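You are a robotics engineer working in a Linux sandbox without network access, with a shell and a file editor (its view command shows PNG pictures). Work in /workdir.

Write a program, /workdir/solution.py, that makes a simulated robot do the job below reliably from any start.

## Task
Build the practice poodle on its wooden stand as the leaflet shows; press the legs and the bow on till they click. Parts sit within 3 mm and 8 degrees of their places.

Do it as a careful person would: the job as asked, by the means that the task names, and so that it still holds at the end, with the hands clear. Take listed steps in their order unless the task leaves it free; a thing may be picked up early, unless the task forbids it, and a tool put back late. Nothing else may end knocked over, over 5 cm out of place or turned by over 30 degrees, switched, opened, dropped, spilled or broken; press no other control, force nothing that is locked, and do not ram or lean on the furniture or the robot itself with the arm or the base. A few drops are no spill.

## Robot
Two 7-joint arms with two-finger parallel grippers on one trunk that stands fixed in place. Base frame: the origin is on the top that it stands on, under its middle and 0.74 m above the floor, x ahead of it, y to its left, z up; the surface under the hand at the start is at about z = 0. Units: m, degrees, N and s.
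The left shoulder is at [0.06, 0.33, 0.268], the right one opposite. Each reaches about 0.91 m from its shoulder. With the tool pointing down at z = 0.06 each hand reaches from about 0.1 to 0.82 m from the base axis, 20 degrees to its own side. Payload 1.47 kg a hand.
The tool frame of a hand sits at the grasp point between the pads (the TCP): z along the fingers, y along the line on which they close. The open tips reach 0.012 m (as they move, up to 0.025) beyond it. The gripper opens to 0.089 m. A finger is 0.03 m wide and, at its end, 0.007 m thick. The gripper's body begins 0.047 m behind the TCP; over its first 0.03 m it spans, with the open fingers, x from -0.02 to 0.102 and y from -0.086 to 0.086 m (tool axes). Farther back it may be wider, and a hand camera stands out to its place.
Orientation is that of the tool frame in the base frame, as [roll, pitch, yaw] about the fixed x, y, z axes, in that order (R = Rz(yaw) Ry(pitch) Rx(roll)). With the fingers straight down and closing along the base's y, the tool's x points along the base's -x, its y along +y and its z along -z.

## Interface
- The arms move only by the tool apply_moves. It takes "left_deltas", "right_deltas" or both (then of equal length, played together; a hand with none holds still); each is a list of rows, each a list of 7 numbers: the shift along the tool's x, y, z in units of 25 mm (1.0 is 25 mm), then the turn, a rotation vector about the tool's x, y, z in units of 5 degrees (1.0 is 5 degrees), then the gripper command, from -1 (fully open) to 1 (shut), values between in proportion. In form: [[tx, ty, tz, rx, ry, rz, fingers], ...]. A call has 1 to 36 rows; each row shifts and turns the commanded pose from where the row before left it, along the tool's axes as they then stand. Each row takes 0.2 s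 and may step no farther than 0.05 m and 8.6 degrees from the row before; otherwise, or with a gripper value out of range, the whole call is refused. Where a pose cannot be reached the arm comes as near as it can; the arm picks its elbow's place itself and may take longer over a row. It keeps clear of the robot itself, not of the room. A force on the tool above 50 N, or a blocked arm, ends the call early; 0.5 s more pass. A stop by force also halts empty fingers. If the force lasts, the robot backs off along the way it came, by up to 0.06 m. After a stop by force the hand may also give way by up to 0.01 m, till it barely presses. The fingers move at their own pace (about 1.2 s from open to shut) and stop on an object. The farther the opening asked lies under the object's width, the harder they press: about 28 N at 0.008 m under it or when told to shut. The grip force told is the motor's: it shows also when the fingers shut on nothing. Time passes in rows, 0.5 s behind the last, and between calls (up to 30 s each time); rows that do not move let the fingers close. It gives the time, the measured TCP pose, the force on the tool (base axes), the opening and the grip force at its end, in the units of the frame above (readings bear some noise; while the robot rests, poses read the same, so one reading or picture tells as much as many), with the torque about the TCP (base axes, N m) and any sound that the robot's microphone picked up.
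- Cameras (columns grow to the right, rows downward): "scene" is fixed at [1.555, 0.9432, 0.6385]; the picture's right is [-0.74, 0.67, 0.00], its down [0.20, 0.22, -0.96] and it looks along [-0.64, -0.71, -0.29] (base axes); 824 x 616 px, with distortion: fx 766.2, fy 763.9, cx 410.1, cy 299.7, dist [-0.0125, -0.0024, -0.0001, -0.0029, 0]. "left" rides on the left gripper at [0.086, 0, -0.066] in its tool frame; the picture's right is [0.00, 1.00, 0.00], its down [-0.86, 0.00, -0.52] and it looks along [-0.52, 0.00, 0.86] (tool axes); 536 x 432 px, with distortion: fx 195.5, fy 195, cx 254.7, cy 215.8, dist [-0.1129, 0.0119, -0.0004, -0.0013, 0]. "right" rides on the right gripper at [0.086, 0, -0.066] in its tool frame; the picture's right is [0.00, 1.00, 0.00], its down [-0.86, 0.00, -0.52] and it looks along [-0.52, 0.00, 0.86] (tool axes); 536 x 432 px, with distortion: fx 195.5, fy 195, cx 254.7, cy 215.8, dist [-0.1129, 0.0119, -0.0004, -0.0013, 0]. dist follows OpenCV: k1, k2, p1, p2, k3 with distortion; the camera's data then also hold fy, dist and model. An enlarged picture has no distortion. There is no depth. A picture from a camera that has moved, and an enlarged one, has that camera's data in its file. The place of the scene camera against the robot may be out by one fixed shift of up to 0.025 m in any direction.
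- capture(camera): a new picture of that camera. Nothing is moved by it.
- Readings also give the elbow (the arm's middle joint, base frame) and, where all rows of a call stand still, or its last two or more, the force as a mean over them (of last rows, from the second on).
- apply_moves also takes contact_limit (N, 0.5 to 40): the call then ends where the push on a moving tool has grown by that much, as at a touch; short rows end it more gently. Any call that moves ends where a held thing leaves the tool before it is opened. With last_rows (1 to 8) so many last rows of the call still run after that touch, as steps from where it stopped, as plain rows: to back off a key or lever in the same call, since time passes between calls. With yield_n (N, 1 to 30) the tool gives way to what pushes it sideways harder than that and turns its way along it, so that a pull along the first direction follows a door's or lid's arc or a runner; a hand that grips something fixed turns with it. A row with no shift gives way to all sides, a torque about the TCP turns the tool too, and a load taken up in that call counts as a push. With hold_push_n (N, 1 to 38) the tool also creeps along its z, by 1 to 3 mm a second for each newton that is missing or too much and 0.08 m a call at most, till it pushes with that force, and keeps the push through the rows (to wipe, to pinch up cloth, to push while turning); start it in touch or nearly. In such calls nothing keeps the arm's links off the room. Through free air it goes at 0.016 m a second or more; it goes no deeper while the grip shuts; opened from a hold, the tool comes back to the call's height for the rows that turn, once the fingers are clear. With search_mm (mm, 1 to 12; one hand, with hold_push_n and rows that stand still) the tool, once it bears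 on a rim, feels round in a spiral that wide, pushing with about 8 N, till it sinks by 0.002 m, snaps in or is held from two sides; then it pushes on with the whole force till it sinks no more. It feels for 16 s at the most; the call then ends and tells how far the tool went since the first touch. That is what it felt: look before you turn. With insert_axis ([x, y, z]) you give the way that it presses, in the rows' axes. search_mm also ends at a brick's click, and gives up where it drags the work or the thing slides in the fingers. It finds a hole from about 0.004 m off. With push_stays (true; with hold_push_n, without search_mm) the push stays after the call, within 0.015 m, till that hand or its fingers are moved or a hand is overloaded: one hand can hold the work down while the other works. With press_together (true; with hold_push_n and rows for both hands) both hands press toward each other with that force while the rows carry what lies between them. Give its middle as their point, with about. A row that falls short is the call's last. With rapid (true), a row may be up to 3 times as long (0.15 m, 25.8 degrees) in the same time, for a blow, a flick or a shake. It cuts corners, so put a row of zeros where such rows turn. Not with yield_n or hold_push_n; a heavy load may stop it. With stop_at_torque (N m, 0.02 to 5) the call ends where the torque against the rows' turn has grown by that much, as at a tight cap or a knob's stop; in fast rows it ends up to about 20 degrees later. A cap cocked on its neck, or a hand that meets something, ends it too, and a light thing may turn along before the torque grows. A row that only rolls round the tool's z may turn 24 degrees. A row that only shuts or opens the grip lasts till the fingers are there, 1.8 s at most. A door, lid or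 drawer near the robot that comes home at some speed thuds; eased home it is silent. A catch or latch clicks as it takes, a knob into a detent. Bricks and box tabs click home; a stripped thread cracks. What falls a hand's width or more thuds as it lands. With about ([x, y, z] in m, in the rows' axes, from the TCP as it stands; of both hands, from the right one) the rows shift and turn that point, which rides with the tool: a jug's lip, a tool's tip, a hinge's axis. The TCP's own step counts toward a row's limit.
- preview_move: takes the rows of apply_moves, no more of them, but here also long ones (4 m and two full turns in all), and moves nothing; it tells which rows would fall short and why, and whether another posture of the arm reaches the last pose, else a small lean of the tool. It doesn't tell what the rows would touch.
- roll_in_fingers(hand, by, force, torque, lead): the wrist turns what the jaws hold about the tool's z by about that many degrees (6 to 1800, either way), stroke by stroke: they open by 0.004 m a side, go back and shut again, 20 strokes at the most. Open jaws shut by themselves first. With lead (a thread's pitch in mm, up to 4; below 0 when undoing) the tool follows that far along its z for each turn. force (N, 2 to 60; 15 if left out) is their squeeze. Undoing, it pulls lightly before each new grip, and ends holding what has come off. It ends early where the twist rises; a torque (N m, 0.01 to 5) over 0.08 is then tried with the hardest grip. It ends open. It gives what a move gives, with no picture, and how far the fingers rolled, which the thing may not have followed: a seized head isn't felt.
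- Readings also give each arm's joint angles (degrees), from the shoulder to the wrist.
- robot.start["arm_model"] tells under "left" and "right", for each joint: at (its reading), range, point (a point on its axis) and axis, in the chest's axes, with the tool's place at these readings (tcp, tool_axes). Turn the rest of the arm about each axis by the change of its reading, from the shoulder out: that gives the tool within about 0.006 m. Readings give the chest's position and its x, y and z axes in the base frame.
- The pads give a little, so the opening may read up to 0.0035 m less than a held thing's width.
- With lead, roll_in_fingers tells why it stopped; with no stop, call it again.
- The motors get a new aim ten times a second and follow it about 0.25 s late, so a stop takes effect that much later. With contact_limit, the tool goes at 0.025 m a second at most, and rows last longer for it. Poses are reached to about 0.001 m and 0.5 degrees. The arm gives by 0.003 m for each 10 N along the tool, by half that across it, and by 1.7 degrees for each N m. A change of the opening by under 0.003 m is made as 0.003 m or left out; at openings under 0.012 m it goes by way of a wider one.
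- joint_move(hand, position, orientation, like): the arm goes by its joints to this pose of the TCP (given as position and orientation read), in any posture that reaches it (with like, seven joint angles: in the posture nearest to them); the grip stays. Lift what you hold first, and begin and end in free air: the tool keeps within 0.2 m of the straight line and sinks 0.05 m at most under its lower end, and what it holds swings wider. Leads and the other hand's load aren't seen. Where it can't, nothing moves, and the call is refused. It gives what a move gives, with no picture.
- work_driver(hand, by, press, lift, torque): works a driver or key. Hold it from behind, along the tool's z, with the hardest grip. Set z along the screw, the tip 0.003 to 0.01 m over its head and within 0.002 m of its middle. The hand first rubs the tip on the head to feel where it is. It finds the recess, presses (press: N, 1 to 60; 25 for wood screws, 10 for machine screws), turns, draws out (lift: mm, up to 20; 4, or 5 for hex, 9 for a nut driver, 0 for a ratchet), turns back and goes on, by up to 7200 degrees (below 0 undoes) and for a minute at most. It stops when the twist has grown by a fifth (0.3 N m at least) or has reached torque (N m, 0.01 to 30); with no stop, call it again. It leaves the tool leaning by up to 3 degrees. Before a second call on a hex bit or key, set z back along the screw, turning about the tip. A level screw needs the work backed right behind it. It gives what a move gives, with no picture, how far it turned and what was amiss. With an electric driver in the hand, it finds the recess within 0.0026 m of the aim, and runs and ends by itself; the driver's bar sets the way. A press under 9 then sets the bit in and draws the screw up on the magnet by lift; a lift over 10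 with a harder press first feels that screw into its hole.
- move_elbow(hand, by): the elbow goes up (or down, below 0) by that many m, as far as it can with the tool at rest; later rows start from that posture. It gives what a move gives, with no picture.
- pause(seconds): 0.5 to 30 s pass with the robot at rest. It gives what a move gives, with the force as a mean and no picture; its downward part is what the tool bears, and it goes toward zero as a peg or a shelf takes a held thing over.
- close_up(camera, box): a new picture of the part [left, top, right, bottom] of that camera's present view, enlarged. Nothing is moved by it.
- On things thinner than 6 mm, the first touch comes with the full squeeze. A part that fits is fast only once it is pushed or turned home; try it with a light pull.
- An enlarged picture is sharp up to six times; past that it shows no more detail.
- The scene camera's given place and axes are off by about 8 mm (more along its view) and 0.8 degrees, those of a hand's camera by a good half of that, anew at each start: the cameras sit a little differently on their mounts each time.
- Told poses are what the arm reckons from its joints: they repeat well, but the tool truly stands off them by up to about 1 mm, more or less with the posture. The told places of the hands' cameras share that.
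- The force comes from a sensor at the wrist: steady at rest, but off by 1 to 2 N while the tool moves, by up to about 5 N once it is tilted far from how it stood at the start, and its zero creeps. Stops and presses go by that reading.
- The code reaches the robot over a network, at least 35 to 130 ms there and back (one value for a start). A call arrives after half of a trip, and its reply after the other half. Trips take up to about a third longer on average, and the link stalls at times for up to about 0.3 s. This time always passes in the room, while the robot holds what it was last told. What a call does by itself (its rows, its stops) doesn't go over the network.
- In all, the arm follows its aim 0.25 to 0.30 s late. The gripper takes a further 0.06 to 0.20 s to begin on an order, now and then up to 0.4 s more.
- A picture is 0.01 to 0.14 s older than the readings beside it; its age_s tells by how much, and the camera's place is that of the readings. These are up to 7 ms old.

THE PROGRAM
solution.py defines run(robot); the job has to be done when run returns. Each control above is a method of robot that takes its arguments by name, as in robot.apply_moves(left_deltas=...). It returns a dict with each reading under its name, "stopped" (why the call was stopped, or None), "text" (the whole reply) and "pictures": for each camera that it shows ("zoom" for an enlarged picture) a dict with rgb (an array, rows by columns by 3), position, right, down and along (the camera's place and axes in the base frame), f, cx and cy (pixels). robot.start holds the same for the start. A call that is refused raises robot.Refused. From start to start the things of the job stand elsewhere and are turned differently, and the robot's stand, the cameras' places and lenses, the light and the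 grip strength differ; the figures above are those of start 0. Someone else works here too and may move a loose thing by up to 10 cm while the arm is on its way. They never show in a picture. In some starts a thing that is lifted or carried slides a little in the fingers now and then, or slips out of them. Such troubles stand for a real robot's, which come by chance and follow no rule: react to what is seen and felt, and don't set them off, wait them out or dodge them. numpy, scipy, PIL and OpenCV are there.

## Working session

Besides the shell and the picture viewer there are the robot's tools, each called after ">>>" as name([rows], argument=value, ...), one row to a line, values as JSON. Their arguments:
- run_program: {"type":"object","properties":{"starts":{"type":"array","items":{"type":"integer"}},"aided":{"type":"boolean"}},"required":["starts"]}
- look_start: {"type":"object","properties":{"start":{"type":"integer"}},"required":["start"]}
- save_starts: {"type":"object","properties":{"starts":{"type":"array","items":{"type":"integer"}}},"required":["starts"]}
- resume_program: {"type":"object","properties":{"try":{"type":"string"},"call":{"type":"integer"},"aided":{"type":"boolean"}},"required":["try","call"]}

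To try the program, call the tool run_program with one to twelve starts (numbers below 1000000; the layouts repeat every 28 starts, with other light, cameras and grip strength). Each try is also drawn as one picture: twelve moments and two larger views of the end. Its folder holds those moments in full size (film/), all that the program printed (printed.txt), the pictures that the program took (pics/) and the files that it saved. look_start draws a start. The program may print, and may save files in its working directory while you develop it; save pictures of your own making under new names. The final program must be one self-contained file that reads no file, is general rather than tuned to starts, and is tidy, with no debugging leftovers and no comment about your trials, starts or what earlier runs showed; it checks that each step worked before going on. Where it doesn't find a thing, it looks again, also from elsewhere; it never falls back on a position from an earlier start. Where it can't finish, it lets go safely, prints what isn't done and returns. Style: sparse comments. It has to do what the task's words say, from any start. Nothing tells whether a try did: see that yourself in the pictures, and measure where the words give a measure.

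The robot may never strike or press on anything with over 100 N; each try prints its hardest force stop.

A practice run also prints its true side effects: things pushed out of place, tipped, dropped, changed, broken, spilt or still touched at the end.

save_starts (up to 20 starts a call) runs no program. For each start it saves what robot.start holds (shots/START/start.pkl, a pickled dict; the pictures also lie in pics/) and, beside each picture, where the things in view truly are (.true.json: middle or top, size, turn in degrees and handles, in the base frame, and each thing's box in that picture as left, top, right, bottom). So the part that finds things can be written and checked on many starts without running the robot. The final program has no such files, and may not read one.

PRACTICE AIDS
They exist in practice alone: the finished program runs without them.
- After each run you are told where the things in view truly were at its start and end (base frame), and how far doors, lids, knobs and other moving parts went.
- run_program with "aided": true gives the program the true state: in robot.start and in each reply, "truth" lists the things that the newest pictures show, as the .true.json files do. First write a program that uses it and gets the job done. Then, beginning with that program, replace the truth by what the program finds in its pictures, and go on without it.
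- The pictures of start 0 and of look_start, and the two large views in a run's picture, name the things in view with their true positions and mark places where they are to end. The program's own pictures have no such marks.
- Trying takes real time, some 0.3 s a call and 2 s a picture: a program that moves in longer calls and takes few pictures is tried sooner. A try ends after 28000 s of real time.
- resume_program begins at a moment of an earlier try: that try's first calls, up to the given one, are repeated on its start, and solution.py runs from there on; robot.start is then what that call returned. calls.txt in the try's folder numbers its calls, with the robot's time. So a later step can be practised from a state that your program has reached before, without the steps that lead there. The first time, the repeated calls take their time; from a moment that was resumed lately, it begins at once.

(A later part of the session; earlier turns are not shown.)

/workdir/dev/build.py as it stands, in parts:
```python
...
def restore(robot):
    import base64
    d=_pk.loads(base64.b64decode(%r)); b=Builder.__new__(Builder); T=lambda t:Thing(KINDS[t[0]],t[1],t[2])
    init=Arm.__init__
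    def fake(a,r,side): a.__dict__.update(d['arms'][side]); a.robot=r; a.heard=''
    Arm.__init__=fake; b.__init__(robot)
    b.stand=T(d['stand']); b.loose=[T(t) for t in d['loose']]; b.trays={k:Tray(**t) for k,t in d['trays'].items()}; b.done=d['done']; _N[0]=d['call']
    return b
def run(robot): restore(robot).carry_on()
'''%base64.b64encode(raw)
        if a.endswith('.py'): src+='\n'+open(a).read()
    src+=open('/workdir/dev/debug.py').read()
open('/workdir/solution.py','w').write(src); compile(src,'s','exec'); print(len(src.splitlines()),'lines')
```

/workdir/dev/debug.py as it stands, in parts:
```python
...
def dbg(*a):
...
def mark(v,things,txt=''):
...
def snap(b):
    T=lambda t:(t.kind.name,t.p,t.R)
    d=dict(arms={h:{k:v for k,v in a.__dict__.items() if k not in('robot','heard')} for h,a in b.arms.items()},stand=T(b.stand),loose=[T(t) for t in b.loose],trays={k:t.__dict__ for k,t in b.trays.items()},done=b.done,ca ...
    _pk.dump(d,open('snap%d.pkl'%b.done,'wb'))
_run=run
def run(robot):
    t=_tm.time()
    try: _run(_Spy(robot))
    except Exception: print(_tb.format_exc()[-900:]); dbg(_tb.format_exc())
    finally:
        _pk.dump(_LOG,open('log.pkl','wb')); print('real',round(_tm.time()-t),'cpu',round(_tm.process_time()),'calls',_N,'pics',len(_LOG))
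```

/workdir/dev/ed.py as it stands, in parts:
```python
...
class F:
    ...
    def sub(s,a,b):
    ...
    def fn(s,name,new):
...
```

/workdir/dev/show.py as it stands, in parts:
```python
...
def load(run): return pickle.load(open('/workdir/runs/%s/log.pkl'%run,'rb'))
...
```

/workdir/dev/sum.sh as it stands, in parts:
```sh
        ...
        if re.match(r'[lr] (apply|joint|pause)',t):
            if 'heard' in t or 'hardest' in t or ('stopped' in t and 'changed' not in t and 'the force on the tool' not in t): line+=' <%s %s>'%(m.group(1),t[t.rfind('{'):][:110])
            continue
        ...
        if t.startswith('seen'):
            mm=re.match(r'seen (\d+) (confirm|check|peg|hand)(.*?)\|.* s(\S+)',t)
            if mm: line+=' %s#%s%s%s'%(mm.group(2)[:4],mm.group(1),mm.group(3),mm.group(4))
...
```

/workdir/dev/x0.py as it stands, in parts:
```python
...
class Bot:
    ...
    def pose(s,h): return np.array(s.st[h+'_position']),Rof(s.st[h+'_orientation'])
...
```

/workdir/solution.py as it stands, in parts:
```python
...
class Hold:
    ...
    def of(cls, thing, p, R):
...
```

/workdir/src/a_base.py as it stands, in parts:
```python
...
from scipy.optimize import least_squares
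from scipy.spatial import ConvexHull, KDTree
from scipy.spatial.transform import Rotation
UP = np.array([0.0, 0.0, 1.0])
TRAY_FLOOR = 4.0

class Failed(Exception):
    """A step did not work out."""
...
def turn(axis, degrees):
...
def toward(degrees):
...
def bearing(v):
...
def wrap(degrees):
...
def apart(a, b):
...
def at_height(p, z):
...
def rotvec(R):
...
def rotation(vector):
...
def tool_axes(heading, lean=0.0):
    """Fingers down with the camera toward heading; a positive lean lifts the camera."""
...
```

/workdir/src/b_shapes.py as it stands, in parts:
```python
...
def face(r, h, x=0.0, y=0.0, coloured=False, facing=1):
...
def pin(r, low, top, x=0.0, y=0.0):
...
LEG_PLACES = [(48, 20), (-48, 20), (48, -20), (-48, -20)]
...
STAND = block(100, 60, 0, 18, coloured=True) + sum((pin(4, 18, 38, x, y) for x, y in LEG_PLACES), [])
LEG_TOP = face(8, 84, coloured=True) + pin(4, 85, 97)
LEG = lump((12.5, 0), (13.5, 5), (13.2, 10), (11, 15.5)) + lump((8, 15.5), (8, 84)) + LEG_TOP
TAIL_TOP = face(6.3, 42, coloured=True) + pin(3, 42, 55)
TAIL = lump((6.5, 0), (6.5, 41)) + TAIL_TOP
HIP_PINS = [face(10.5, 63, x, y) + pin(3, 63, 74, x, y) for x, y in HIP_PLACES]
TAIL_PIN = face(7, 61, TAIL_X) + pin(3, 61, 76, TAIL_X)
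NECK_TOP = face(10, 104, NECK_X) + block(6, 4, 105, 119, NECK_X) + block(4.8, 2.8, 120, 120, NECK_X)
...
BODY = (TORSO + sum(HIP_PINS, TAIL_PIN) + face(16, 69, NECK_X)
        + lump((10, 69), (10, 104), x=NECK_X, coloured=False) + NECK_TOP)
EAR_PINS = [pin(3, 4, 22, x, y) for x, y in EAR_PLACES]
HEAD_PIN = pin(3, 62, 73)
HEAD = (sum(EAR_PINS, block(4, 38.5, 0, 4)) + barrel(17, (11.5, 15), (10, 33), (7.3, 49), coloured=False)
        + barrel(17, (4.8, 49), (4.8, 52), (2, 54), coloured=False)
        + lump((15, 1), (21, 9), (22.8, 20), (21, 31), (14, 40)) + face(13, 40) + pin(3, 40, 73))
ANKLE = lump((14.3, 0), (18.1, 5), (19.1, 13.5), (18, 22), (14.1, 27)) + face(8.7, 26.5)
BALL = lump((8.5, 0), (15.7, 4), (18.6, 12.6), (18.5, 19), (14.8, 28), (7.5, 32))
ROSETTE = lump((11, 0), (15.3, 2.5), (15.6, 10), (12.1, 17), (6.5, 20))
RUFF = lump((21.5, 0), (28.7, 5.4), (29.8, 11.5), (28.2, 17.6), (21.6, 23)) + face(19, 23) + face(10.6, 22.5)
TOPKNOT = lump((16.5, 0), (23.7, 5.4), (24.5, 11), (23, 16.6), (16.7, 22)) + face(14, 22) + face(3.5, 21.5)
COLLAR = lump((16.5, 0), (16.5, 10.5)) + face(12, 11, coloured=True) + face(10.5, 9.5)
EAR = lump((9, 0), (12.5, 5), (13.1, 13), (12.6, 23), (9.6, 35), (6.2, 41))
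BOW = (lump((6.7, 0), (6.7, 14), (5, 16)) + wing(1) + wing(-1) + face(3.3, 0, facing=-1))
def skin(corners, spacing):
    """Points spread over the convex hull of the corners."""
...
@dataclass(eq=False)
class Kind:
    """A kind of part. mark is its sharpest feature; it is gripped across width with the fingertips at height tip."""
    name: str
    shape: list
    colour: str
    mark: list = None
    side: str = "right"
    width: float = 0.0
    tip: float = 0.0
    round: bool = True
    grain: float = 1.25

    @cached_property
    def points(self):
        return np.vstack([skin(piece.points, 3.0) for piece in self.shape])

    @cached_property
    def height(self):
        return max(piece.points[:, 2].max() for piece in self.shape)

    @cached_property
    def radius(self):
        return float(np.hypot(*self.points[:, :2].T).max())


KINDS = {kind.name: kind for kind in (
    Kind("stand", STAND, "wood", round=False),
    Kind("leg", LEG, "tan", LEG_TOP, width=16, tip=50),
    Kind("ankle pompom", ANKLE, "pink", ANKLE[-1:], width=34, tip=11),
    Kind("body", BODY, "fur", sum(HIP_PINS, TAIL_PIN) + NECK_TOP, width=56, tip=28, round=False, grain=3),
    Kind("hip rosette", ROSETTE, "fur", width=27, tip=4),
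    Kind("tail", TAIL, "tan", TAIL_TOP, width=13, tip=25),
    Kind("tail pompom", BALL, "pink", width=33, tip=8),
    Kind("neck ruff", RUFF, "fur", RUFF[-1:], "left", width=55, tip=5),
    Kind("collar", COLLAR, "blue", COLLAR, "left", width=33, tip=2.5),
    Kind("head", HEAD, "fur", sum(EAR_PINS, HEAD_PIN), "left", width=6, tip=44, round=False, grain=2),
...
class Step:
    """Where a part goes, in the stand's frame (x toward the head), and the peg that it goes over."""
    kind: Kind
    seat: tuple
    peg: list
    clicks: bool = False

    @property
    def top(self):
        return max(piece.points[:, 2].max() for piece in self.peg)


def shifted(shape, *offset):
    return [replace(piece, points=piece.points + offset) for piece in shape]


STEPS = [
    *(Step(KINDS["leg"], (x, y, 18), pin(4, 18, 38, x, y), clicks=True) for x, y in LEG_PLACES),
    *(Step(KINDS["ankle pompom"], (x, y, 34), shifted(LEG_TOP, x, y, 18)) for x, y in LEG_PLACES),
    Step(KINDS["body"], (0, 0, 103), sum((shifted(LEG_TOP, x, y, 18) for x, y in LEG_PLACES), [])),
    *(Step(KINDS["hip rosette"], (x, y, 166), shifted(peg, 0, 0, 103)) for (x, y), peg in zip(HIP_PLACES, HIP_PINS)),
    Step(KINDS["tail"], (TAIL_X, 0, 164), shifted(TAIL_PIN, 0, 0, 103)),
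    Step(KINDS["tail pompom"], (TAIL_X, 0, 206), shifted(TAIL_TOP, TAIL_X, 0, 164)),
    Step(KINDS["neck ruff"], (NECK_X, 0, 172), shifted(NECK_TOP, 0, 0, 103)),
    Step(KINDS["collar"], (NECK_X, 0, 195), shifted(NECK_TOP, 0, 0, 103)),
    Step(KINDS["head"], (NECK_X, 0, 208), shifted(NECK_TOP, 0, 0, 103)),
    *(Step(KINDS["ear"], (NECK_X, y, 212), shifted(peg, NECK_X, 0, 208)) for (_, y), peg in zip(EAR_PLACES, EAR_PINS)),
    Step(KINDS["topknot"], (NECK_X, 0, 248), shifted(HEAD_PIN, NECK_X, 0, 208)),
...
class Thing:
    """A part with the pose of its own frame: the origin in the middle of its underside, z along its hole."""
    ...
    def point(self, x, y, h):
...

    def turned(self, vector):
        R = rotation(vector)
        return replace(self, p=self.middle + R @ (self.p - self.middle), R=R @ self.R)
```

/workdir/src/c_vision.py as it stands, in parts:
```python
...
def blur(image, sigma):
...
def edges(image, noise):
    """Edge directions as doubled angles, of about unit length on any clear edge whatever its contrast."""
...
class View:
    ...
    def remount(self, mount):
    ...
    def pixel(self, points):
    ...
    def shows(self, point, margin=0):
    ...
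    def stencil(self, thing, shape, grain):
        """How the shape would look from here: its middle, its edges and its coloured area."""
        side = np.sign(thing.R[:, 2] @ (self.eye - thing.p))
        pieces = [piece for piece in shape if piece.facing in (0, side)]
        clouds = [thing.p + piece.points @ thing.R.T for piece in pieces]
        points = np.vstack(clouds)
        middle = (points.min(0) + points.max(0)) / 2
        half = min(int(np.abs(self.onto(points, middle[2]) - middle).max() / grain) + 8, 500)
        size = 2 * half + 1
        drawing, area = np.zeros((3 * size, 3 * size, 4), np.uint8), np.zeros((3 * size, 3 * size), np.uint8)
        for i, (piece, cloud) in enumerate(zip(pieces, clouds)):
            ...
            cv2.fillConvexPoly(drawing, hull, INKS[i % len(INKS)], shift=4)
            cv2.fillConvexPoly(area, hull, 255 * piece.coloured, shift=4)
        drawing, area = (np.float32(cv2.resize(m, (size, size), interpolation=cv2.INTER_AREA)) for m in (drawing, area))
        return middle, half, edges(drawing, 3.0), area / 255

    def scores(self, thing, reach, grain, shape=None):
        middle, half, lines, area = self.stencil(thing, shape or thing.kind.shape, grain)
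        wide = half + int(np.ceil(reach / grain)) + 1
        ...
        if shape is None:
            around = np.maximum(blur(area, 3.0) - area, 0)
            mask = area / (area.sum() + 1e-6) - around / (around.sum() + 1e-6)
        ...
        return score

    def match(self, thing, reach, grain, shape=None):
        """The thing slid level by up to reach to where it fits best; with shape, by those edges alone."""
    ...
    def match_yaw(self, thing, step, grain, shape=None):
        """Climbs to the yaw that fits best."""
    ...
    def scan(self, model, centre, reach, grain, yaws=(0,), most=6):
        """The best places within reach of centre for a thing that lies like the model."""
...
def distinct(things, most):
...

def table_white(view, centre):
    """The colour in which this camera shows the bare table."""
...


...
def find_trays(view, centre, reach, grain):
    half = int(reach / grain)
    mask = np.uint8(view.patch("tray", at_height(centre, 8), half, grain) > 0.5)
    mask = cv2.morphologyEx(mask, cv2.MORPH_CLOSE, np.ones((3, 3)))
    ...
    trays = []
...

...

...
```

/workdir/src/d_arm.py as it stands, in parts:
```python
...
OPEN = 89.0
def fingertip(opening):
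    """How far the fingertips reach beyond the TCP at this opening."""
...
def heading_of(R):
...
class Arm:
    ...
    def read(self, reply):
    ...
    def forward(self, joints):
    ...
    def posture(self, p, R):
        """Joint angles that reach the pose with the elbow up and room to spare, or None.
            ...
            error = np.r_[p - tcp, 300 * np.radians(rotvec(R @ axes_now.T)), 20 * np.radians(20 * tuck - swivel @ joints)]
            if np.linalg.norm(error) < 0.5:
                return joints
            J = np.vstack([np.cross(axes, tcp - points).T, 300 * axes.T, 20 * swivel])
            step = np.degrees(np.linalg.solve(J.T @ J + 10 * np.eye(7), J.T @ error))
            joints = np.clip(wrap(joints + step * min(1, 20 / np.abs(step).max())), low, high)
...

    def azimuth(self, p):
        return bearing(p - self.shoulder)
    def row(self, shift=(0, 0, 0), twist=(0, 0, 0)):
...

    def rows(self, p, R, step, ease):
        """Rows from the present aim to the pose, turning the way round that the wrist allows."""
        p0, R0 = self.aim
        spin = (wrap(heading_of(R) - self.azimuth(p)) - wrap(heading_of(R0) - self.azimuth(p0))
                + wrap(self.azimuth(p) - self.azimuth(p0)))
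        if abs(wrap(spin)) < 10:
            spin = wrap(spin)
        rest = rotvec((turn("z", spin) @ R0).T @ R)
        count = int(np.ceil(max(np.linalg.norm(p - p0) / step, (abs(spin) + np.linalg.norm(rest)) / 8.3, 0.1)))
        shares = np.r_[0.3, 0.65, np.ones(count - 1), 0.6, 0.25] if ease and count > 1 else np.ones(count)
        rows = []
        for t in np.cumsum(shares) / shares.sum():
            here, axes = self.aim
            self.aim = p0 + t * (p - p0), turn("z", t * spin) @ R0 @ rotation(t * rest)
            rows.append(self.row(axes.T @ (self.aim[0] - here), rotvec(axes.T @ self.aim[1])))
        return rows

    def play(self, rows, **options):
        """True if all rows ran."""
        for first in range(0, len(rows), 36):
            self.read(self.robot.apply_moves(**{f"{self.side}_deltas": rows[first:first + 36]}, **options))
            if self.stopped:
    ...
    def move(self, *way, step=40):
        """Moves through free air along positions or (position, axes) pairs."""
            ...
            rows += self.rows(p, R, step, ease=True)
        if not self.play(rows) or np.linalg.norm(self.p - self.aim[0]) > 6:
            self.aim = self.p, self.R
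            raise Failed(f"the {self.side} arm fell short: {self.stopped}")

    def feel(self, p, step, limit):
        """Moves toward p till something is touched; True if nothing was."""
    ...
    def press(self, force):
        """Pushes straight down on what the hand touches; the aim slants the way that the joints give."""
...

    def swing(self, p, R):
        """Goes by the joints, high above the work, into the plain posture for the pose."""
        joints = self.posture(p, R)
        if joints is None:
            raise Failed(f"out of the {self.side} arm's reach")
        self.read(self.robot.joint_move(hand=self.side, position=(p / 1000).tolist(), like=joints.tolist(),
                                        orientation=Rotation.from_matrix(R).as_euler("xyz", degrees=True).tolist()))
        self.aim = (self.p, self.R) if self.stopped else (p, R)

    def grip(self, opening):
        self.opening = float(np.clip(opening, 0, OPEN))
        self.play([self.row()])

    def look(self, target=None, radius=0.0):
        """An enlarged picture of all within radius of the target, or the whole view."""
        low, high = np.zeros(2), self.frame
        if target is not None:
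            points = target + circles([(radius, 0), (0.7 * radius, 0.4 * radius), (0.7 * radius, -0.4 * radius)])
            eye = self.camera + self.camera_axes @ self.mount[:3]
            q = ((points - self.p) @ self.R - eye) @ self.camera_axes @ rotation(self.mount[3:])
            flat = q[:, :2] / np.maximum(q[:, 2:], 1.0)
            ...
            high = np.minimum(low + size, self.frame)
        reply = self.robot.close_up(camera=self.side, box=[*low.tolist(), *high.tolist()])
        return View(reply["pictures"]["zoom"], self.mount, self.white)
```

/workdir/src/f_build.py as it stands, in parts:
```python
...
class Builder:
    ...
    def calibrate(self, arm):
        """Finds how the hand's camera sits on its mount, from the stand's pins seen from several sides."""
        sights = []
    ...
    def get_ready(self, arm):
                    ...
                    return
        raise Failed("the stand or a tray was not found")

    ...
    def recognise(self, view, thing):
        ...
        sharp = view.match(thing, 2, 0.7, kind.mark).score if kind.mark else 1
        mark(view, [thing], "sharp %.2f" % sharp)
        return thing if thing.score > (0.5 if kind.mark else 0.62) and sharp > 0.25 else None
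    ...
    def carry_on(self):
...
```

View /workdir/v/a.png

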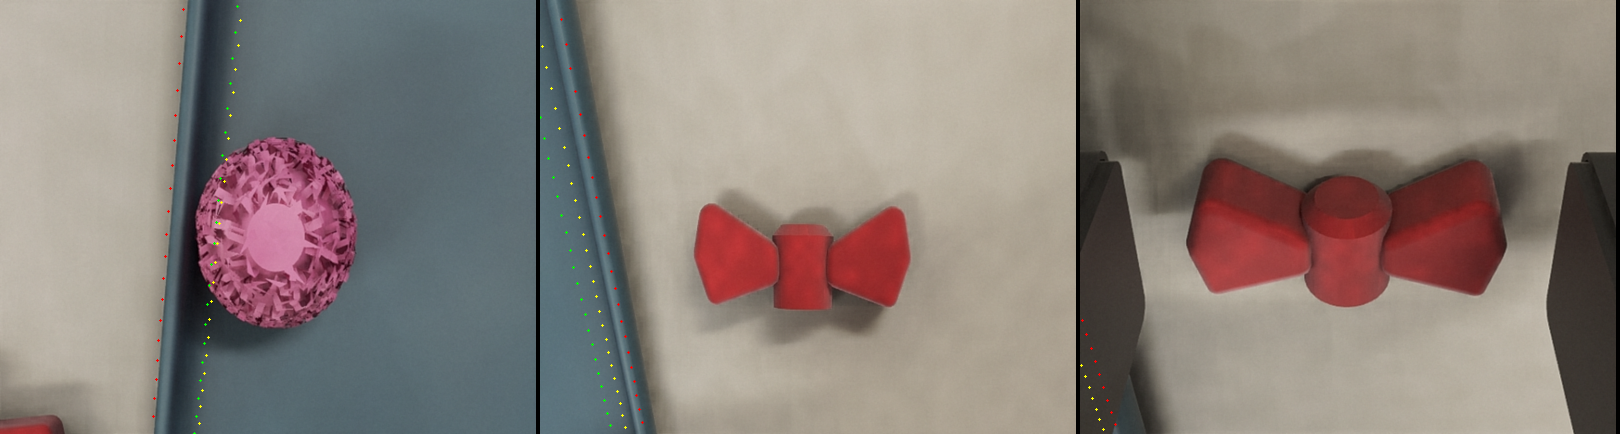

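```bash
cd /workdir && cp -r src dev/src_v1 && python - <<'EOF'
import pickle
L=pickle.load(open('runs/014_start0/log.pkl','rb'))
print({t['name']:t['size'] for z in L[:16] for t in z['truth']})
EOF
cat > /tmp/e.py <<'EOF'
exec(open('/workdir/dev/ed.py').read())
with F('a') as f:
    f.sub("ConvexHull, KDTree","ConvexHull, KDTree")
    f.sub("TRAY_FLOOR = 4.0","TRAY_FLOOR, TRAY_RIM = 4.0, 14.0")
    f.fn('Lost','')
    f.s=re.sub(r'\n{4,}','\n\n\n',f.s)
with F('b') as f:
    f.fn('Kind','''
class Kind:
    """A kind of part: mark is its sharpest feature, and it is gripped across width at one of the heights in grips."""
    name: str
    shape: list
    colour: str
    mark: list = None
    side: str = "right"
    width: float = 0.0
    grips: tuple = ()
    round: bool = True
    reversible: bool = False
    grain: float = 1.25

    @cached_property
    def points(self):
        return np.vstack([skin(piece.points, 3.0) for piece in self.shape])

    @cached_property
    def height(self):
        return float(self.points[:, 2].max())

    @cached_property
    def radius(self):
        return float(np.hypot(*self.points[:, :2].T).max())

    @cached_property
    def size(self):
        return max(self.radius, self.height / 2)

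    @cached_property
    def rest(self):
        """How the part is turned when it rests on a flat surface."""
        return turn("y", 90 * (self.name == "bow"))
''')
    f.sub("return float(self.points[:, 2].max())","return max(piece.points[:, 2].max() for piece in self.shape)")
    a=f.s.index('    Kind("leg"'); b=f.s.index(')}',a)
    f.s=f.s[:a]+'''    Kind("leg", LEG, "tan", LEG_TOP, "right", 16, (56,)),
    Kind("ankle pompom", ANKLE, "pink", ANKLE[-1:], "right", 34, (17, 13.5), reversible=True),
    Kind("body", BODY, "fur", sum(HIP_PINS, TAIL_PIN) + NECK_TOP, "right", 56, (34,), round=False, grain=3),
    Kind("hip rosette", ROSETTE, "fur", None, "right", 27, (9,)),
    Kind("tail", TAIL, "tan", TAIL_TOP, "right", 13, (28,)),
    Kind("tail pompom", BALL, "pink", None, "right", 33, (13, 17)),
    Kind("neck ruff", RUFF, "fur", RUFF[-1:], "left", 55, (10, 17), reversible=True),
    Kind("collar", COLLAR, "blue", COLLAR, "left", 33, (8.5, 5.5), reversible=True),
    Kind("head", HEAD, "fur", sum(EAR_PINS, HEAD_PIN), "left", 6, (50, 60), round=False, grain=2),
    Kind("ear", EAR, "pink", None, "left", 22, (14, 22)),
    Kind("topknot", TOPKNOT, "fur", TOPKNOT[-1:], "left", 45, (10, 17), reversible=True),
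    Kind("bow", BOW, "red", BOW, "left", 47, (10,), round=False, grain=1.5),
'''+f.s[b:]
    f.sub("face(3.5, 21.5)","face(3.5, 21.5)")
    f.sub('sum((shifted(LEG_TOP, x, y, 18) for x, y in LEG_PLACES), [])','sum((shifted(LEG_TOP, x, y, 18) for x, y in LEG_PLACES if x < 0), [])')
    f.sub('''    def turned(self, vector):''','''    @property
    def points(self):
        return self.p + self.kind.points @ self.R.T

    @property
    def tilt(self):
        """By how much the part is tipped from the way it rests."""
        return float(np.degrees(np.arccos(np.clip((self.R @ self.kind.rest.T)[2, 2], -1, 1))))

    def lowered(self, floor):
        return replace(self, p=self.p + (floor - self.points[:, 2].min()) * UP)

    def twins(self):
        """The poses in which the part is as good as in this one."""
        if not self.kind.round:
            return [replace(self, R=self.R @ turn("z", yaw)) for yaw in (0, 180)[:1 + (self.kind.name == "bow")]]
        poses = [self, self.turned(180 * self.R[:, 0])] if self.kind.reversible and self.tilt > 45 else [self]
        return [replace(t, R=t.R @ turn("z", bearing(t.R[2]) + yaw)) for t in poses for yaw in range(0, 360, 15)]

    def turned(self, vector):''')
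with F('c') as f:
    f.sub('''            cv2.fillConvexPoly(area, hull, 255 * piece.coloured, shift=4)
''','''            cv2.fillConvexPoly(area, hull, (255 * piece.coloured, 255), shift=4)
''')
    f.sub("np.zeros((3 * size, 3 * size), np.uint8)","np.zeros((3 * size, 3 * size, 2), np.uint8)")
    f.sub("return middle, half, edges(drawing, 3.0), area / 255","return middle, half, edges(drawing, 3.0), *cv2.split(area / 255)")
    f.sub("its middle, its edges and its coloured area","its middle and half width, its edges, its coloured and whole area")
    f.sub("middle, half, lines, area = self.stencil","middle, half, lines, area, whole = self.stencil")
    f.sub("around = np.maximum(blur(area, 3.0) - area, 0)","around = np.maximum(blur(whole, 6.0) - blur(whole, 2.0), 0)")
    f.sub('''at_height(centre, 8), half''','''at_height(centre, TRAY_RIM - 1), half''')
    f.sub('''def table_white(''','''def triangulate(views, thing, reach, grain):
    """The thing moved to where all the views agree that it is."""
    fits = [view.match(thing, reach, grain) for view in views]
    rays = [fit.middle - view.eye for view, fit in zip(views, fits)]
    across = [np.eye(3) - np.outer(ray, ray) / (ray @ ray) for ray in rays]
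    middle = np.linalg.solve(sum(across), sum(a @ view.eye for a, view in zip(across, views)))
    score = np.mean([fit.score - 0.03 * np.linalg.norm(a @ (middle - fit.middle)) / grain for a, fit in zip(across, fits)])
    return replace(thing, p=thing.p + middle - thing.middle, score=float(score))


def fit_pose(views, guess, floor):
    """The pose of a part near the guess, however it lies."""
    kind = guess.kind
    grain = float(np.clip(kind.size / 30, 0.6, 2))
    starts = []
    for tilt in np.linspace(0, 180, 9)[:5 if kind.reversible else 9]:
        count = int(16 * np.sin(np.radians(tilt))) + 1
        for side, spin in product(np.arange(count) * 360 / count, [0] if kind.round else range(0, 360, 30)):
            R = turn("z", side) @ turn("y", tilt) @ turn("z", spin)
            starts.append(triangulate(views, guess.turned(rotvec(R @ guess.R.T)).lowered(floor), 30, 2 * grain))
    fits = []
    for best in sorted(starts, key=lambda thing: -thing.score)[:8]:
        best = triangulate(views, best, 6 * grain, grain)
        for step in (10, 10, 5, 5, 2, 2):
            axes = best.R.T[:2 if kind.round else 3]
            tried = [triangulate(views, best.turned(step * axis), 4 * grain, grain) for axis in (*axes, *-axes)]
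            best = max(tried + [best], key=lambda thing: thing.score)
        fits.append(best)
    return max(fits, key=lambda thing: thing.score)


def table_white(''')
with F('d') as f:
    f.sub('''            if np.linalg.norm(error) < 0.5:
                return joints
''','''            if np.linalg.norm(error) < 0.5:
                _, y, z = np.min(points, axis=0)
                return joints if z > 110 and y > -abs(self.shoulder[1]) - 110 else None
''')
    f.fn('rows','''
    def rows(self, p, R, step, ease):
        p0, R0 = self.aim
        twist = rotvec(R0.T @ R)
        count = int(np.ceil(max(np.linalg.norm(p - p0) / step, np.linalg.norm(twist) / 8, 0.1)))
        shares = np.r_[0.3, 0.65, np.ones(count - 1), 0.6, 0.25] if ease and count > 1 else np.ones(count)
        rows = []
        for t in np.cumsum(shares) / shares.sum():
            here, axes = self.aim
            self.aim = p0 + t * (p - p0), R0 @ rotation(t * twist)
            rows.append(self.row(axes.T @ (self.aim[0] - here), rotvec(axes.T @ self.aim[1])))
        return rows

    def call(self, name, **arguments):
        try:
            return getattr(self.robot, name)(**arguments)
        except self.robot.Refused as refusal:
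            raise Failed(f"{name} was refused: {refusal}") from refusal
''')
    f.sub('self.robot.apply_moves(**{','self.call("apply_moves", **{')
    f.sub('self.robot.close_up(camera','self.call("close_up", camera')
    f.fn('swing','''
    def swing(self, p, R):
        """Goes by the joints into the plain posture for the pose."""
        joints = self.posture(p, R)
        if joints is None:
            raise Failed(f"out of the {self.side} arm's reach")
        roll, yaw = np.arctan2(R[2, 1], R[2, 2]), np.arctan2(R[1, 0], R[0, 0])
        if abs(R[2, 0]) > 1 - 1e-9:
            roll, yaw = 0.0, np.arctan2(-R[0, 1], R[1, 1])
        orientation = np.degrees([roll, -np.arcsin(np.clip(R[2, 0], -1, 1)), yaw])
        self.read(self.call("joint_move", hand=self.side, position=(p / 1000).tolist(),
                            orientation=orientation.tolist(), like=joints.tolist()))
        self.aim = p, R
        self.check_arrival()

    def check_arrival(self):
        if self.stopped or np.linalg.norm(self.p - self.aim[0]) > 6:
            self.aim = self.p, self.R
            raise Failed(self.stopped or f"the {self.side} arm fell short")
''')
    f.sub('''        if not self.play(rows) or np.linalg.norm(self.p - self.aim[0]) > 6:
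            self.aim = self.p, self.R
            raise Failed(f"the {self.side} arm fell short: {self.stopped}")
''','''        self.play(rows)
        self.check_arrival()
''')
    f.sub('''    def azimuth(self''','''    def reaches(self, R, *places):
        return all(self.posture(p, R) is not None for p in places)

    def azimuth(self''')
    f.sub('''    def look(self''','''    @property
    def gripping(self):
        return self.width > self.opening + 2

    def look(self''')
EOF
python /tmp/e.py
cat > src/e_plan.py <<'EOF'
# ---------------------------------------------------------------- planning

SLACK = 9.0


def hand_boxes(opening):
    """One half of the hand as boxes in the tool frame, each given by its low and its high corner."""
    gap, tip, knuckle = opening / 2, fingertip(opening), 54 + 0.39 * opening
    return np.array([[(-15, gap, tip - 41), (15, gap + 6.5, tip)],
                     [(-8, gap, tip - 41), (8, gap + 13.5, tip - 9)],
                     [(-12, gap + 4, -70), (12, (gap + 15 + knuckle) / 2, tip - 44)],
                     [(-12, gap + 15, -70), (12, knuckle, -31 - 0.3 * opening)],
                     [(-27, 0, -90), (27, 53, -47)],
                     [(78, 0, -95), (108, 15, -62)],
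                     [(-57, 0, -290), (45, 50, -85)]], float)


def clearance(points, p, R, boxes):
    """The distance, up to 25, from the points to the boxes of a tool in this pose."""
    q = (points - p) @ R
    q[:, 1] = np.abs(q[:, 1])
    q = q[((q > boxes[:, 0].min(0) - 25) & (q < boxes[:, 1].max(0) + 25)).all(1)]
    outside = np.maximum(np.maximum(boxes[:, :1] - q, q - boxes[:, 1:]), 0)
    return float(np.sqrt((outside ** 2).sum(2).min(initial=25 ** 2)))


def lowest(p, R, boxes):
    return p[2] + (boxes * [R[2, 0], -abs(R[2, 1]), R[2, 2]]).min(1).sum(1).min()


@dataclass
class Hold:
    """A part's pose in the tool frame. Only an exact hold is good for putting the part on the poodle."""
    kind: Kind
    p: np.ndarray
    R: np.ndarray
    width: float
    cost: float
    exact: bool

    def thing(self, p, R):
        return Thing(self.kind, p + R @ self.p, R @ self.R)

    def tool(self, thing):
        """The tool's pose at which the held part lies like the thing."""
        axes = thing.R @ self.R.T
        return thing.p - axes @ self.p, axes

    @cached_property
    def points(self):
        return self.p + self.kind.points @ self.R.T

    @cached_property
    def boxes(self):
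        points = np.c_[self.points[:, 0], np.abs(self.points[:, 1]), self.points[:, 2]]
        return np.vstack([hand_boxes(self.width), [[points.min(0), points.max(0)]]])


@lru_cache(maxsize=None)
def holds(kind):
    """All the ways to hold this kind of part."""
    centre, grips = np.zeros(3), [(tool_axes(0), kind.width, True)]
    if kind.name == "body":
        centre, grips = np.array([8.0, 0, 0]), [(tool_axes(180), kind.width, True), (tool_axes(0), kind.width, False)]
    if kind.name == "head":
        grips = [(tool_axes(heading), kind.width, heading % 90 == 0) for heading in range(0, 360, 30)]
    if kind.name == "bow":
        grips = [(tool_axes(0, 90) @ turn("z", roll), 19 if roll % 180 else kind.width, roll == 0)
                 for roll in range(0, 360, 90)]
    found = []
    for (axes, width, exact), height, lean, offset, depth in product(
            grips, kind.grips, range(-120, 121, 12), (0, -6, 6, -10, 10), (6, 4.5, 3)):
        R = axes @ turn("y", lean)
        p = centre + height * UP - R @ [offset, 0, fingertip(width) - depth]
        cost = abs(lean) / 6 + abs(offset) / 4 + (6 - depth) / 2 + abs(height - kind.grips[0]) / 2
        found.append(Hold(kind, -R.T @ p, R.T, width, cost, exact and abs(lean) <= 36))
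    return sorted(found, key=lambda hold: hold.cost)


def best_pose(arm, hold, things, room, floor, most=np.inf):
    """The cheapest of the things' poses for the arm to come down to with this hold, and its cost."""
    boxes, best, options = hand_boxes(hold.width + SLACK), None, []
    for thing in things:
        p, R = hold.tool(thing)
        if R[2, 2] < 0.1 and lowest(p, R, hold.boxes[:-1]) > floor(thing.middle) + 1.2:
            twist = abs(wrap(heading_of(R) - arm.azimuth(p)))
            options.append((twist / 50 + max(twist - 120, 0) / 10 + 10 * abs(R[2, 1]), p, R, thing))
    for cost, p, R, thing in sorted(options, key=lambda option: option[0]):
        if cost >= most:
            break
        gap = clearance(room, p, R, boxes)
        cost += max(8 - gap, 0) / 2 + 3 * max(4 - gap, 0)
        if gap > 0.5 and cost < most and arm.reaches(R, p, p + (hold.kind.height / 2 + 55) * UP):
            most, best = cost, thing
    return best, most


def plan_move(arm, thing, goals, room, floor, exact):
    """The best hold that takes the thing to one of the goals, with the two poses; None if there is none."""
    plan, most, twins = None, np.inf, thing.twins()
    for hold in holds(thing.kind):
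        if hold.cost >= most:
            break
        if exact and not hold.exact:
            continue
        start, first = best_pose(arm, hold, twins, room, floor, most - hold.cost)
        if start and clearance(hold.points, 0, np.eye(3), hand_boxes(hold.width + SLACK)) > 1:
            goal, second = best_pose(arm, hold, goals, room, floor, most - hold.cost - first)
            if goal:
                plan, most = (hold, start, goal), hold.cost + first + second
    return plan


EOF
cat > src/f_bench.py <<'EOF'
# ---------------------------------------------------------------- the bench

class Bench:
    """What is known of the table, and the ways of getting about on it and looking at it."""

    def __init__(self, robot):
        self.arms = {side: Arm(robot, side) for side in ("left", "right")}
        self.stand, self.trays, self.loose, self.places = None, {}, [], []
        self.hold, self.busy, self.done = None, None, 0

    def seat(self, step, stand=None):
        stand = stand or self.stand
        return Thing(step.kind, stand.point(*step.seat), stand.R)

    def floor(self, p):
        if (np.abs((p - self.stand.p) @ self.stand.R)[:2] < (100, 60)).all():
            return 18.0
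        return TRAY_FLOOR if any(tray.inset(p) > 0 for tray in self.trays.values()) else 0.0

    def layout(self):
        """The point between the trays, and axes with x pointing away from the leaflet."""
        left, right = self.trays["left"].centre, self.trays["right"].centre
        return (left + right) / 2, turn("z", bearing(left - right) - 90)

    def room(self, without=None):
        """Points on all that the hands must keep clear of."""
        things = [thing for thing in self.loose if thing is not without]
        clouds = [thing.points for thing in (*things, self.stand, *map(self.seat, STEPS[:self.done]))]
        edge = np.linspace(-1, 1, 120)
        outline = np.array([*product(edge, (-1, 1)), *product((-1, 1), edge)])
        for tray, inset in product(self.trays.values(), (0, 4)):
            clouds.append(tray.centre + np.c_[outline * (tray.half - inset), np.full(480, TRAY_RIM)] @ tray.axes.T)
        middle, axes = self.layout()
        leaflet = [(-185 - 0.7 * z, y, z) for y in range(-240, 241, 12) for z in range(0, 265, 12)]
        return np.vstack([*clouds, middle + leaflet @ axes.T])

    def boxes(self, arm):
        return self.hold.boxes if self.hold else hand_boxes(arm.width)

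    def leeway(self, arm, room, poses):
        boxes = self.boxes(arm)
        return min(min(clearance(room, p, R, boxes), lowest(p, R, boxes) - TRAY_RIM) for p, R in poses)

    def travel(self, arm, p, R):
        """Goes up, swings across by the joints, clear of everything, and comes down to the pose."""
        room, ends, best = self.room(), (arm.aim, (p, R)), (0, None)
        places, joints = [arm.aim[0], p], [arm.joints, arm.posture(p, R)]
        if joints[1] is None:
            raise Failed(f"out of the {arm.side} arm's reach")
        low = 400 if arm.R[:, 2] @ R[:, 2] < 0.5 else p[2] if self.hold else min(p[2], arm.p[2])
        for z in np.arange(low, max(low, 440) + 1, 20):
            for i, (place, axes) in enumerate(ends):
                raised = arm.posture(at_height(place, z), axes) if z > place[2] + 5 else None
                if raised is not None:
                    places[i], joints[i] = at_height(place, z), raised
            gap = self.leeway(arm, room, [arm.forward(between)[:2] for between in np.linspace(*joints, 25)])
            best = max(best, (gap, list(places)), key=lambda option: option[0])
            if gap >= 20:
                break
        if best[0] < 5:
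            raise Failed(f"no free way for the {arm.side} arm")
        start, end = best[1]
        if start[2] > arm.aim[0][2]:
            arm.move(start, step=25)
        arm.swing(end, R)
        if end[2] > p[2]:
            arm.move(p)

    def hover(self, arm, p, R, spot):
        """Brings the camera over the spot, at a height from which the tool can go level to above p."""
        room = self.room()
        for share in (1, 0.5, 0):
            line = np.linspace(p + share * at_height(spot - R @ arm.camera - p, 0), p, 6)
            while self.leeway(arm, room, [(q, R) for q in line]) < 20:
                line += 10 * UP
            if arm.reaches(R, line[0], line[-1]):
                return self.travel(arm, line[0], R)
        return self.travel(arm, p, R)

    def park(self, arm):
        p, R = at_height(arm.shoulder + [420, 0, 0], 420), tool_axes(0, 10)
        if arm is self.busy:
            self.travel(arm, p, R)
        else:
            arm.swing(p, R)
        self.busy = None

    def use(self, side):
        if self.busy not in (None, self.arms[side]):
            self.park(self.busy)
        self.busy = self.arms[side]
        return self.busy

    def sides(self, p):
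        """The two sides, the one first whose arm gets to p more easily."""
        return sorted(self.arms, key=lambda side: apart(p, self.arms[side].shoulder))

    def find_stand(self, view):
        near = self.stand and view.match_yaw(view.match(self.stand, 15, 2.0, STAND[:1]), 0.7, 1.2, STAND[:1])
        if not near or near.score < 0.4:
            centre = self.stand.p if self.stand else np.array([480.0, 0, 0])
            found = view.scan(Thing(KINDS["stand"], np.zeros(3)), centre, 250, 4, range(0, 180, 10), 1)
            if not found or found[0].score < 0.45:
                return False
            facing = self.stand.yaw if self.stand else 100
            near = found[0].turned(180 * UP * (abs(wrap(found[0].yaw - facing)) > 90))
        mark(view, [near])
        self.stand = near
        return True

    def calibrate(self, arm):
        """Finds how the hand's camera sits on its mount, from the stand's pins seen from several sides."""
        views, azimuth = [], arm.azimuth(self.stand.p)
        for heading, lean, back, z in ((0, 0, 86, 190), (-110, 0, 0, 130), (0, 0, 0, 130), (110, 0, 0, 130),
                                       (60, -20, 0, 110)):
            arm.swing(at_height(self.stand.p - back * toward(azimuth + heading), z), tool_axes(azimuth + heading, lean))
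            views.append(arm.look(self.stand.point(0, 0, 30), 80))

        def misses(x):
            tops = x[6:].reshape(4, 3)
            errors = [[10 * (tops[:, 2].mean() - 38)]]
            for view, k, uv in sights:
                view.remount(x[:6])
                errors.append((view.pixel(tops[k]) - uv) / view.f * np.linalg.norm(view.eye - tops[k]))
            return np.concatenate(errors)

        stand, mount = self.stand, arm.mount
        for reach in (12, 4):
            sights = []
            for view in views:
                view.remount(mount)
                pins = view.match(stand, 1.5 * reach, 0.8, STAND[1:])
                for k, (x, y) in enumerate(LEG_PLACES):
                    seen = view.match(view.match(pins, reach, 0.4, pin(4, 18, 38, x, y)), 1, 0.2, pin(4, 28, 38, x, y))
                    if seen.score > 0.3 and view.shows(seen.point(x, y, 38), 15):
                        sights.append((view, k, view.pixel(seen.point(x, y, 38))))
            guess = np.concatenate([mount] + [stand.point(x, y, 38) for x, y in LEG_PLACES])
            fit = least_squares(misses, guess, loss="soft_l1", f_scale=0.3)
            mount, tops = fit.x[:6], fit.x[6:].reshape(4, 3)
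            stand = replace(stand, p=at_height(tops.mean(0), 0), R=turn("z", bearing([1, -1, 1, -1] @ tops)))
        dbg("cal", arm.side, len(sights), np.abs(fit.fun).mean(), np.abs(fit.fun).max(), fit.x[:6])
        if len(sights) < 16 or np.percentile(np.abs(fit.fun), 90) > 0.6:
            return False
        arm.mount, self.stand = mount, stand
        return True

    def get_ready(self, arm):
        for ahead, inward in ((0, 0), (60, 0.3), (-20, 0.45), (60, 0)):
            arm.swing(at_height(arm.shoulder * [1, 1 - inward, 1] + [420 + ahead, 0, 0], 420), tool_axes(0, 10))
            view = arm.look()
            view.white = arm.white = table_white(view, np.array([420.0, 0.3 * arm.shoulder[1], 0]))
            if self.find_stand(view) and self.calibrate(arm):
                view.remount(arm.mount)
                for tray in find_trays(view, self.stand.p, 600, 3):
                    if (tray.centre - self.stand.p)[1] * arm.shoulder[1] > 0:
                        self.trays[arm.side] = tray
                        return self.park(arm)
        raise Failed("the stand or a tray was not found")

    def look_over(self, arm, centre, radius=230):
        azimuth, nearest = arm.azimuth(centre), 320
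        if arm.side == "right":
            azimuth, nearest = max(azimuth, -5), 490
        eye = at_height(arm.shoulder + toward(azimuth) * np.clip(apart(centre, arm.shoulder), nearest, 560), 500)
        R = tool_axes(azimuth, 10)
        self.travel(arm, eye - R @ arm.camera, R)
        return arm.look(at_height(centre, 0), radius)

    def missing(self, kind):
        return sum(step.kind is kind for step in STEPS[self.done:]) - sum(thing.kind is kind for thing in self.loose)

    def is_new(self, thing):
        """False for a part that is known already, and for a print on the leaflet."""
        middle, axes = self.layout()
        x, y, _ = (thing.middle - middle) @ axes
        known = (*self.loose, *map(self.seat, STEPS[:self.done]))
        return (x > -215 or abs(y) > 260) and all(np.linalg.norm(thing.middle - other.middle) > 16 for other in known)

    def recognise(self, view, thing):
        """The resting part, if the picture shows it there."""
        kind = thing.kind
        thing = view.match(thing.lowered(self.floor(thing.middle)), 5, kind.grain)
        sharp = view.match(thing, 2, 0.7, kind.mark).score if kind.mark else thing.score - 0.25
        mark(view, [thing], "sharp %.2f" % sharp)
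        return thing if sharp > 0.25 and thing.score > 0.35 and thing.score + sharp > 0.85 else None

    def take_stock(self, arm):
        """Looks over the arm's tray, forgets the parts that have gone and notes those that have turned up."""
        tray, first = self.trays[arm.side], all(side != arm.side for side, _ in self.places)
        centre = tray.centre + tray.axes[:, 1] * (30 if arm.side == "left" else 0)
        view = self.look_over(arm, centre)
        for tray in find_trays(view, tray.centre, 300, 1.5):
            if first or apart(tray.centre, self.trays[arm.side].centre) > 5:
                self.trays[arm.side] = tray
        for thing in [thing for thing in self.loose if view.shows(thing.middle, 20)]:
            seen = view.match(thing, 6, thing.kind.grain)
            if seen.score < 0.3 or apart(seen.p, thing.p) > 4:
                mark(view, [seen], "gone")
                self.loose.remove(thing)
        kinds = [kind for kind in KINDS.values() if kind.side == arm.side and self.missing(kind) > 0]
        for kind in sorted(kinds, key=lambda k: k.mark is None):
            model = Thing(kind, np.zeros(3), kind.rest).lowered(TRAY_FLOOR)
            for guess in view.scan(model, centre, 250, kind.grain, (0,) if kind.round else range(0, 360, 15)):
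                thing = self.missing(kind) > 0 and self.is_new(guess) and self.recognise(view, guess)
                self.note(arm, thing if first or not thing else self.inspect(arm, thing))

    def note(self, arm, thing):
        if thing:
            self.loose.append(thing)
            self.places.append((arm.side, thing.p))

    def hunt(self, kind, last):
        """Looks all over the table for a part that may have fallen or rolled."""
        own, other = (self.trays[side] for side in sorted(self.trays, key=lambda side: side != kind.side))
        outward = own.centre + 0.3 * (own.centre - other.centre)
        lies = [kind.rest, turn("y", 45), turn("y", 92), turn("y", 135)]
        if not kind.round:
            lies = [np.eye(3)] + [turn(axis, tilt) for axis in "xy" for tilt in (-90, -45, 45, 90)]
        tried = []
        for centre in (last, own.centre, self.stand.point(0, 90, 0), self.stand.point(0, -90, 0), outward, other.centre):
            arm = self.use(self.sides(centre)[0])
            view = self.look_over(arm, centre, 260)
            guesses = []
            for R in lies:
                yaws = (0,) if kind.round and R is kind.rest else range(0, 360, 20)
                guesses += view.scan(Thing(kind, np.zeros(3), R).lowered(TRAY_FLOOR), centre, 280, 1.4 * kind.grain, yaws, 8)
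            fresh = [t for t in guesses if self.is_new(t) and all(apart(t.middle, p) > 20 for p in tried)]
            mark(view, distinct(fresh, 3), "hunt")
            for guess in distinct(fresh, 3):
                if guess.score > 0.38:
                    tried.append(guess.middle)
                    self.note(arm, self.inspect(arm, guess))
                    if self.missing(kind) <= 0:
                        return

    def inspect(self, arm, guess):
        """The part near the guess, as it shows from three sides; None if it isn't there."""
        kind, views, room = guess.kind, [], self.room()
        arm.grip(OPEN)
        for heading in arm.azimuth(guess.middle) + np.array([-110, 0, 110]):
            for z, back, lean in product(kind.height + np.array([75, 120, 180]), (130, 70), (0, 24, -24)):
                R = tool_axes(heading, lean)
                p = at_height(guess.middle + back * toward(heading) - R @ arm.camera, z)
                if self.leeway(arm, room, [(p, R)]) >= 20 and arm.reaches(R, p):
                    self.travel(arm, p, R)
                    views.append(arm.look(guess.middle, kind.size + 25))
                    break
        if len(views) < 2:
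            return guess if guess.tilt < 1 and guess.score > 0.5 else None
        floor = self.floor(guess.middle)
        thing = min(fit_pose(views, guess, floor).twins(), key=lambda twin: twin.tilt)
        dbg("inspected", thing.middle, "tilt", thing.tilt, "low", thing.points[:, 2].min(), [mark(v, [thing]) for v in views] and "")
        if thing.score < 0.4 or not self.is_new(thing):
            return None
        if thing.tilt < 7:
            upward = (thing.R @ kind.rest.T)[:, 2]
            thing = thing.turned(np.cross(upward, UP) * thing.tilt / max(np.hypot(*upward[:2]), 1e-9))
        return thing.lowered(floor) if thing.tilt < 1 and thing.points[:, 2].min() < floor + 3 else thing

    def free_spots(self, arm, kind):
        """Roomy places to set a part down, away from where parts have stood on the trays' pegs."""
        middle, axes = self.layout()
        spots = middle + np.array(list(product(range(-140, 141, 14), range(-392, 393, 14), [0]))) @ axes.T
        taken = np.vstack([self.room(), *(p for _, p in self.places)])
        space = KDTree(taken[:, :2]).query(spots[:, :2])[0] - kind.radius
        found = []
        for spot, gap in zip(spots[space > 8], space[space > 8]):
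            merit = min(gap, 35) + 15 * (self.floor(spot) == TRAY_FLOOR) - abs(apart(spot, arm.shoulder) - 450) / 10
            found.append(replace(Thing(kind, spot, kind.rest).lowered(self.floor(spot)), score=merit))
        return [spot.turned(yaw * UP) for spot in distinct(found, 6) for yaw in range(0, 360, 30)]


EOF
cat > src/g_build.py <<'EOF'
# ---------------------------------------------------------------- building

PROBES = [(0, 0), (2, 0), (-2, 0), (4, 0), (-4, 0), (6, 0), (-6, 0), (0, 2), (0, -2)]


class Builder(Bench):
    def __init__(self, robot):
        super().__init__(robot)
        self.last, self.snags, self.doubts = None, [], []

    def measure(self, arm, thing):
        kind = thing.kind
        view = arm.look(thing.middle, kind.size + 12)
        seen = view.match(thing, 8, 0.9)
        if not kind.round:
            seen = view.match_yaw(seen, 2, 0.9)
        mark(view, [seen], "meas")
        if seen.score < 0.35:
            raise Failed(f"the {kind.name} is no longer where it was")
        if kind.mark and thing.tilt < 1:
            seen = view.match(seen, 2, 0.25, kind.mark)
            if not kind.round:
                seen = view.match_yaw(seen, 0.5, 0.3, kind.mark)
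            mark(view, [seen], "mark")
        return seen

    def confirm(self, arm, thing):
        view = arm.look(thing.middle, thing.kind.size + 15)
        here, around = (view.match(thing, reach, 0.9) for reach in (2, 12))
        mark(view, [here], "confirm %s %.2f " % (arm.R.T @ (around.p - thing.p), around.score))
        if here.score < max(0.22, 0.8 * around.score):
            raise Failed(f"the {thing.kind.name} has moved")

    def pick(self, arm, known, hold, thing):
        """Takes the known part; thing is the one of its twins that the hold is meant for."""
        kind = thing.kind
        arm.grip(hold.width + SLACK)
        p, R = hold.tool(thing)
        over = (thing.points[:, 2].max() - lowest(p, R, self.boxes(arm)) + 8) * UP
        self.hover(arm, p + over + 30 * UP, R, thing.middle)
        self.loose.remove(known)
        thing = self.measure(arm, thing)
        p, R = hold.tool(thing)
        arm.move((at_height(p, arm.aim[0][2] - 10), R), p + over, step=30)
        self.confirm(arm, thing)
        if not arm.feel(p, 5, 5) and arm.p[2] > p[2] + 1.5:
            self.snags.append(arm.p + arm.R @ [0, (hold.width + SLACK) / 2 + 3, fingertip(hold.width)])
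            raise Failed(f"something is in the way to the {kind.name}")
        self.confirm(arm, thing)
        arm.grip(hold.width - 10)
        dbg("hold", arm.R.T @ (thing.p - arm.p) - hold.p, arm.width)
        if not arm.gripping or arm.width > hold.width + 4:
            raise Failed(f"the {kind.name} was not gripped")
        x, _, z = arm.R.T @ (thing.p - arm.p)
        self.hold, self.snags = replace(hold, p=np.array([x, hold.p[1], z]), R=arm.R.T @ thing.R), []

    def let_go(self, arm):
        """Opens the fingers and lifts them clear of the part."""
        top = self.hold.thing(arm.p, arm.R).points[:, 2].max()
        arm.grip(self.hold.width + SLACK)
        self.hold = None
        arm.move(arm.aim[0] + (top + 25 - lowest(arm.p, arm.R, self.boxes(arm)[:1])) * UP, step=25)

    def set_down(self, arm, goal=None):
        hold = self.hold
        goal = goal or best_pose(arm, hold, self.free_spots(arm, hold.kind), self.room(), self.floor)[0]
        if not goal:
            raise Failed(f"no room to set the {hold.kind.name} down")
        p, R = hold.tool(goal)
        self.hover(arm, p + 40 * UP, R, p + R @ arm.camera)
        arm.move(p + 15 * UP, step=25)
        arm.feel(p - 8 * UP, 3, 3)
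        dbg("setdown", goal.p, arm.p - p)
        self.places.append((arm.side, goal.p))
        self.last = goal.p
        self.let_go(arm)
        self.note(arm, self.inspect(arm, goal))

    def fetch(self, step):
        """Takes a part for the step in a hold that can put it on; else moves it to a better place and returns None."""
        kind = step.kind
        self.take_stock(self.use(kind.side))
        if self.missing(kind) > 0:
            self.hunt(kind, self.last)
        things = sorted((t for t in self.loose if t.kind is kind), key=lambda t: apart(t.p, self.stand.p))
        for exact, thing in product((True, False), things):
            room = np.vstack([self.room(without=thing), *self.snags])
            for side in self.sides(thing.p) if thing.tilt < 1 or not exact else []:
                goals = self.seat(step).twins() if exact else self.free_spots(self.arms[side], kind)
                plan = plan_move(self.arms[side], thing, goals, room, self.floor, exact)
                if plan:
                    hold, start, goal = plan
                    dbg("plan", side, exact, hold.cost, hold.p, "clear", [clearance(room, *hold.tool(t), hand_boxes(hold.width + SLACK)) // .1 / 10 for t in plan[1:]])
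                    arm, self.last = self.use(side), thing.p
                    self.pick(arm, thing, hold, start)
                    return (arm, self.stand.R.T @ goal.R) if exact else self.set_down(arm, goal)
        self.snags = []
        raise Failed(f"the {kind.name} is out of reach" if things else f"no {kind.name} was found")

    def find_peg(self, arm, step):
        """The stand's pose as judged by the step's peg."""
        points = np.vstack([piece.points for piece in step.peg])
        view = arm.look(self.stand.point(*points.mean(0)), np.ptp(points[:, 1]) / 2 + 18)
        seen = view.match(view.match(self.stand, 6, 0.5, step.peg), 1, 0.2, step.peg)
        mark(view, [seen], "peg %s" % (seen.p - self.stand.p)[:2])
        return seen

    def line_up(self, arm, step, lie):
        """Brings the held part over its peg and returns its seat."""
        def aim(stand):
            seat = self.seat(step, stand)
            return replace(seat, R=seat.R @ lie)

        over = (step.top - step.seat[2] + 15 + 1.3 * min(step.kind.radius, 30)) * UP
        for _ in range(3):
            before = self.stand
            p, R = self.hold.tool(aim(before))
            self.hover(arm, p + over + 10 * UP, R, self.seat(step).p)
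            stand_seen = R[2, 2] < -0.7 and self.find_stand(arm.look(before.p, 140))
            sights = [self.find_peg(arm, step)]
            if not stand_seen and sights[0].score < 0.35:
                self.find_stand(self.look_over(arm, before.p))
            elif apart(self.seat(step).p, self.seat(step, before).p) < 10:
                p, R = self.hold.tool(aim(self.stand))
                arm.move((at_height(p, arm.aim[0][2]), R), p + over, step=25)
                best = max(sights + [self.find_peg(arm, step)], key=lambda sight: sight.score)
                return aim(best if best.score > 0.35 else self.stand)
        raise Failed(f"the place for the {step.kind.name} was not found")

    def insert(self, arm, step, seat):
        """Lowers the part over its peg; where it lands on top instead, feels for the hole to either side."""
        p, R = self.hold.tool(seat)
        rise = step.top - step.seat[2]
        for ahead, across in PROBES:
            if not arm.gripping:
                raise Failed(f"the {step.kind.name} slipped out of the fingers")
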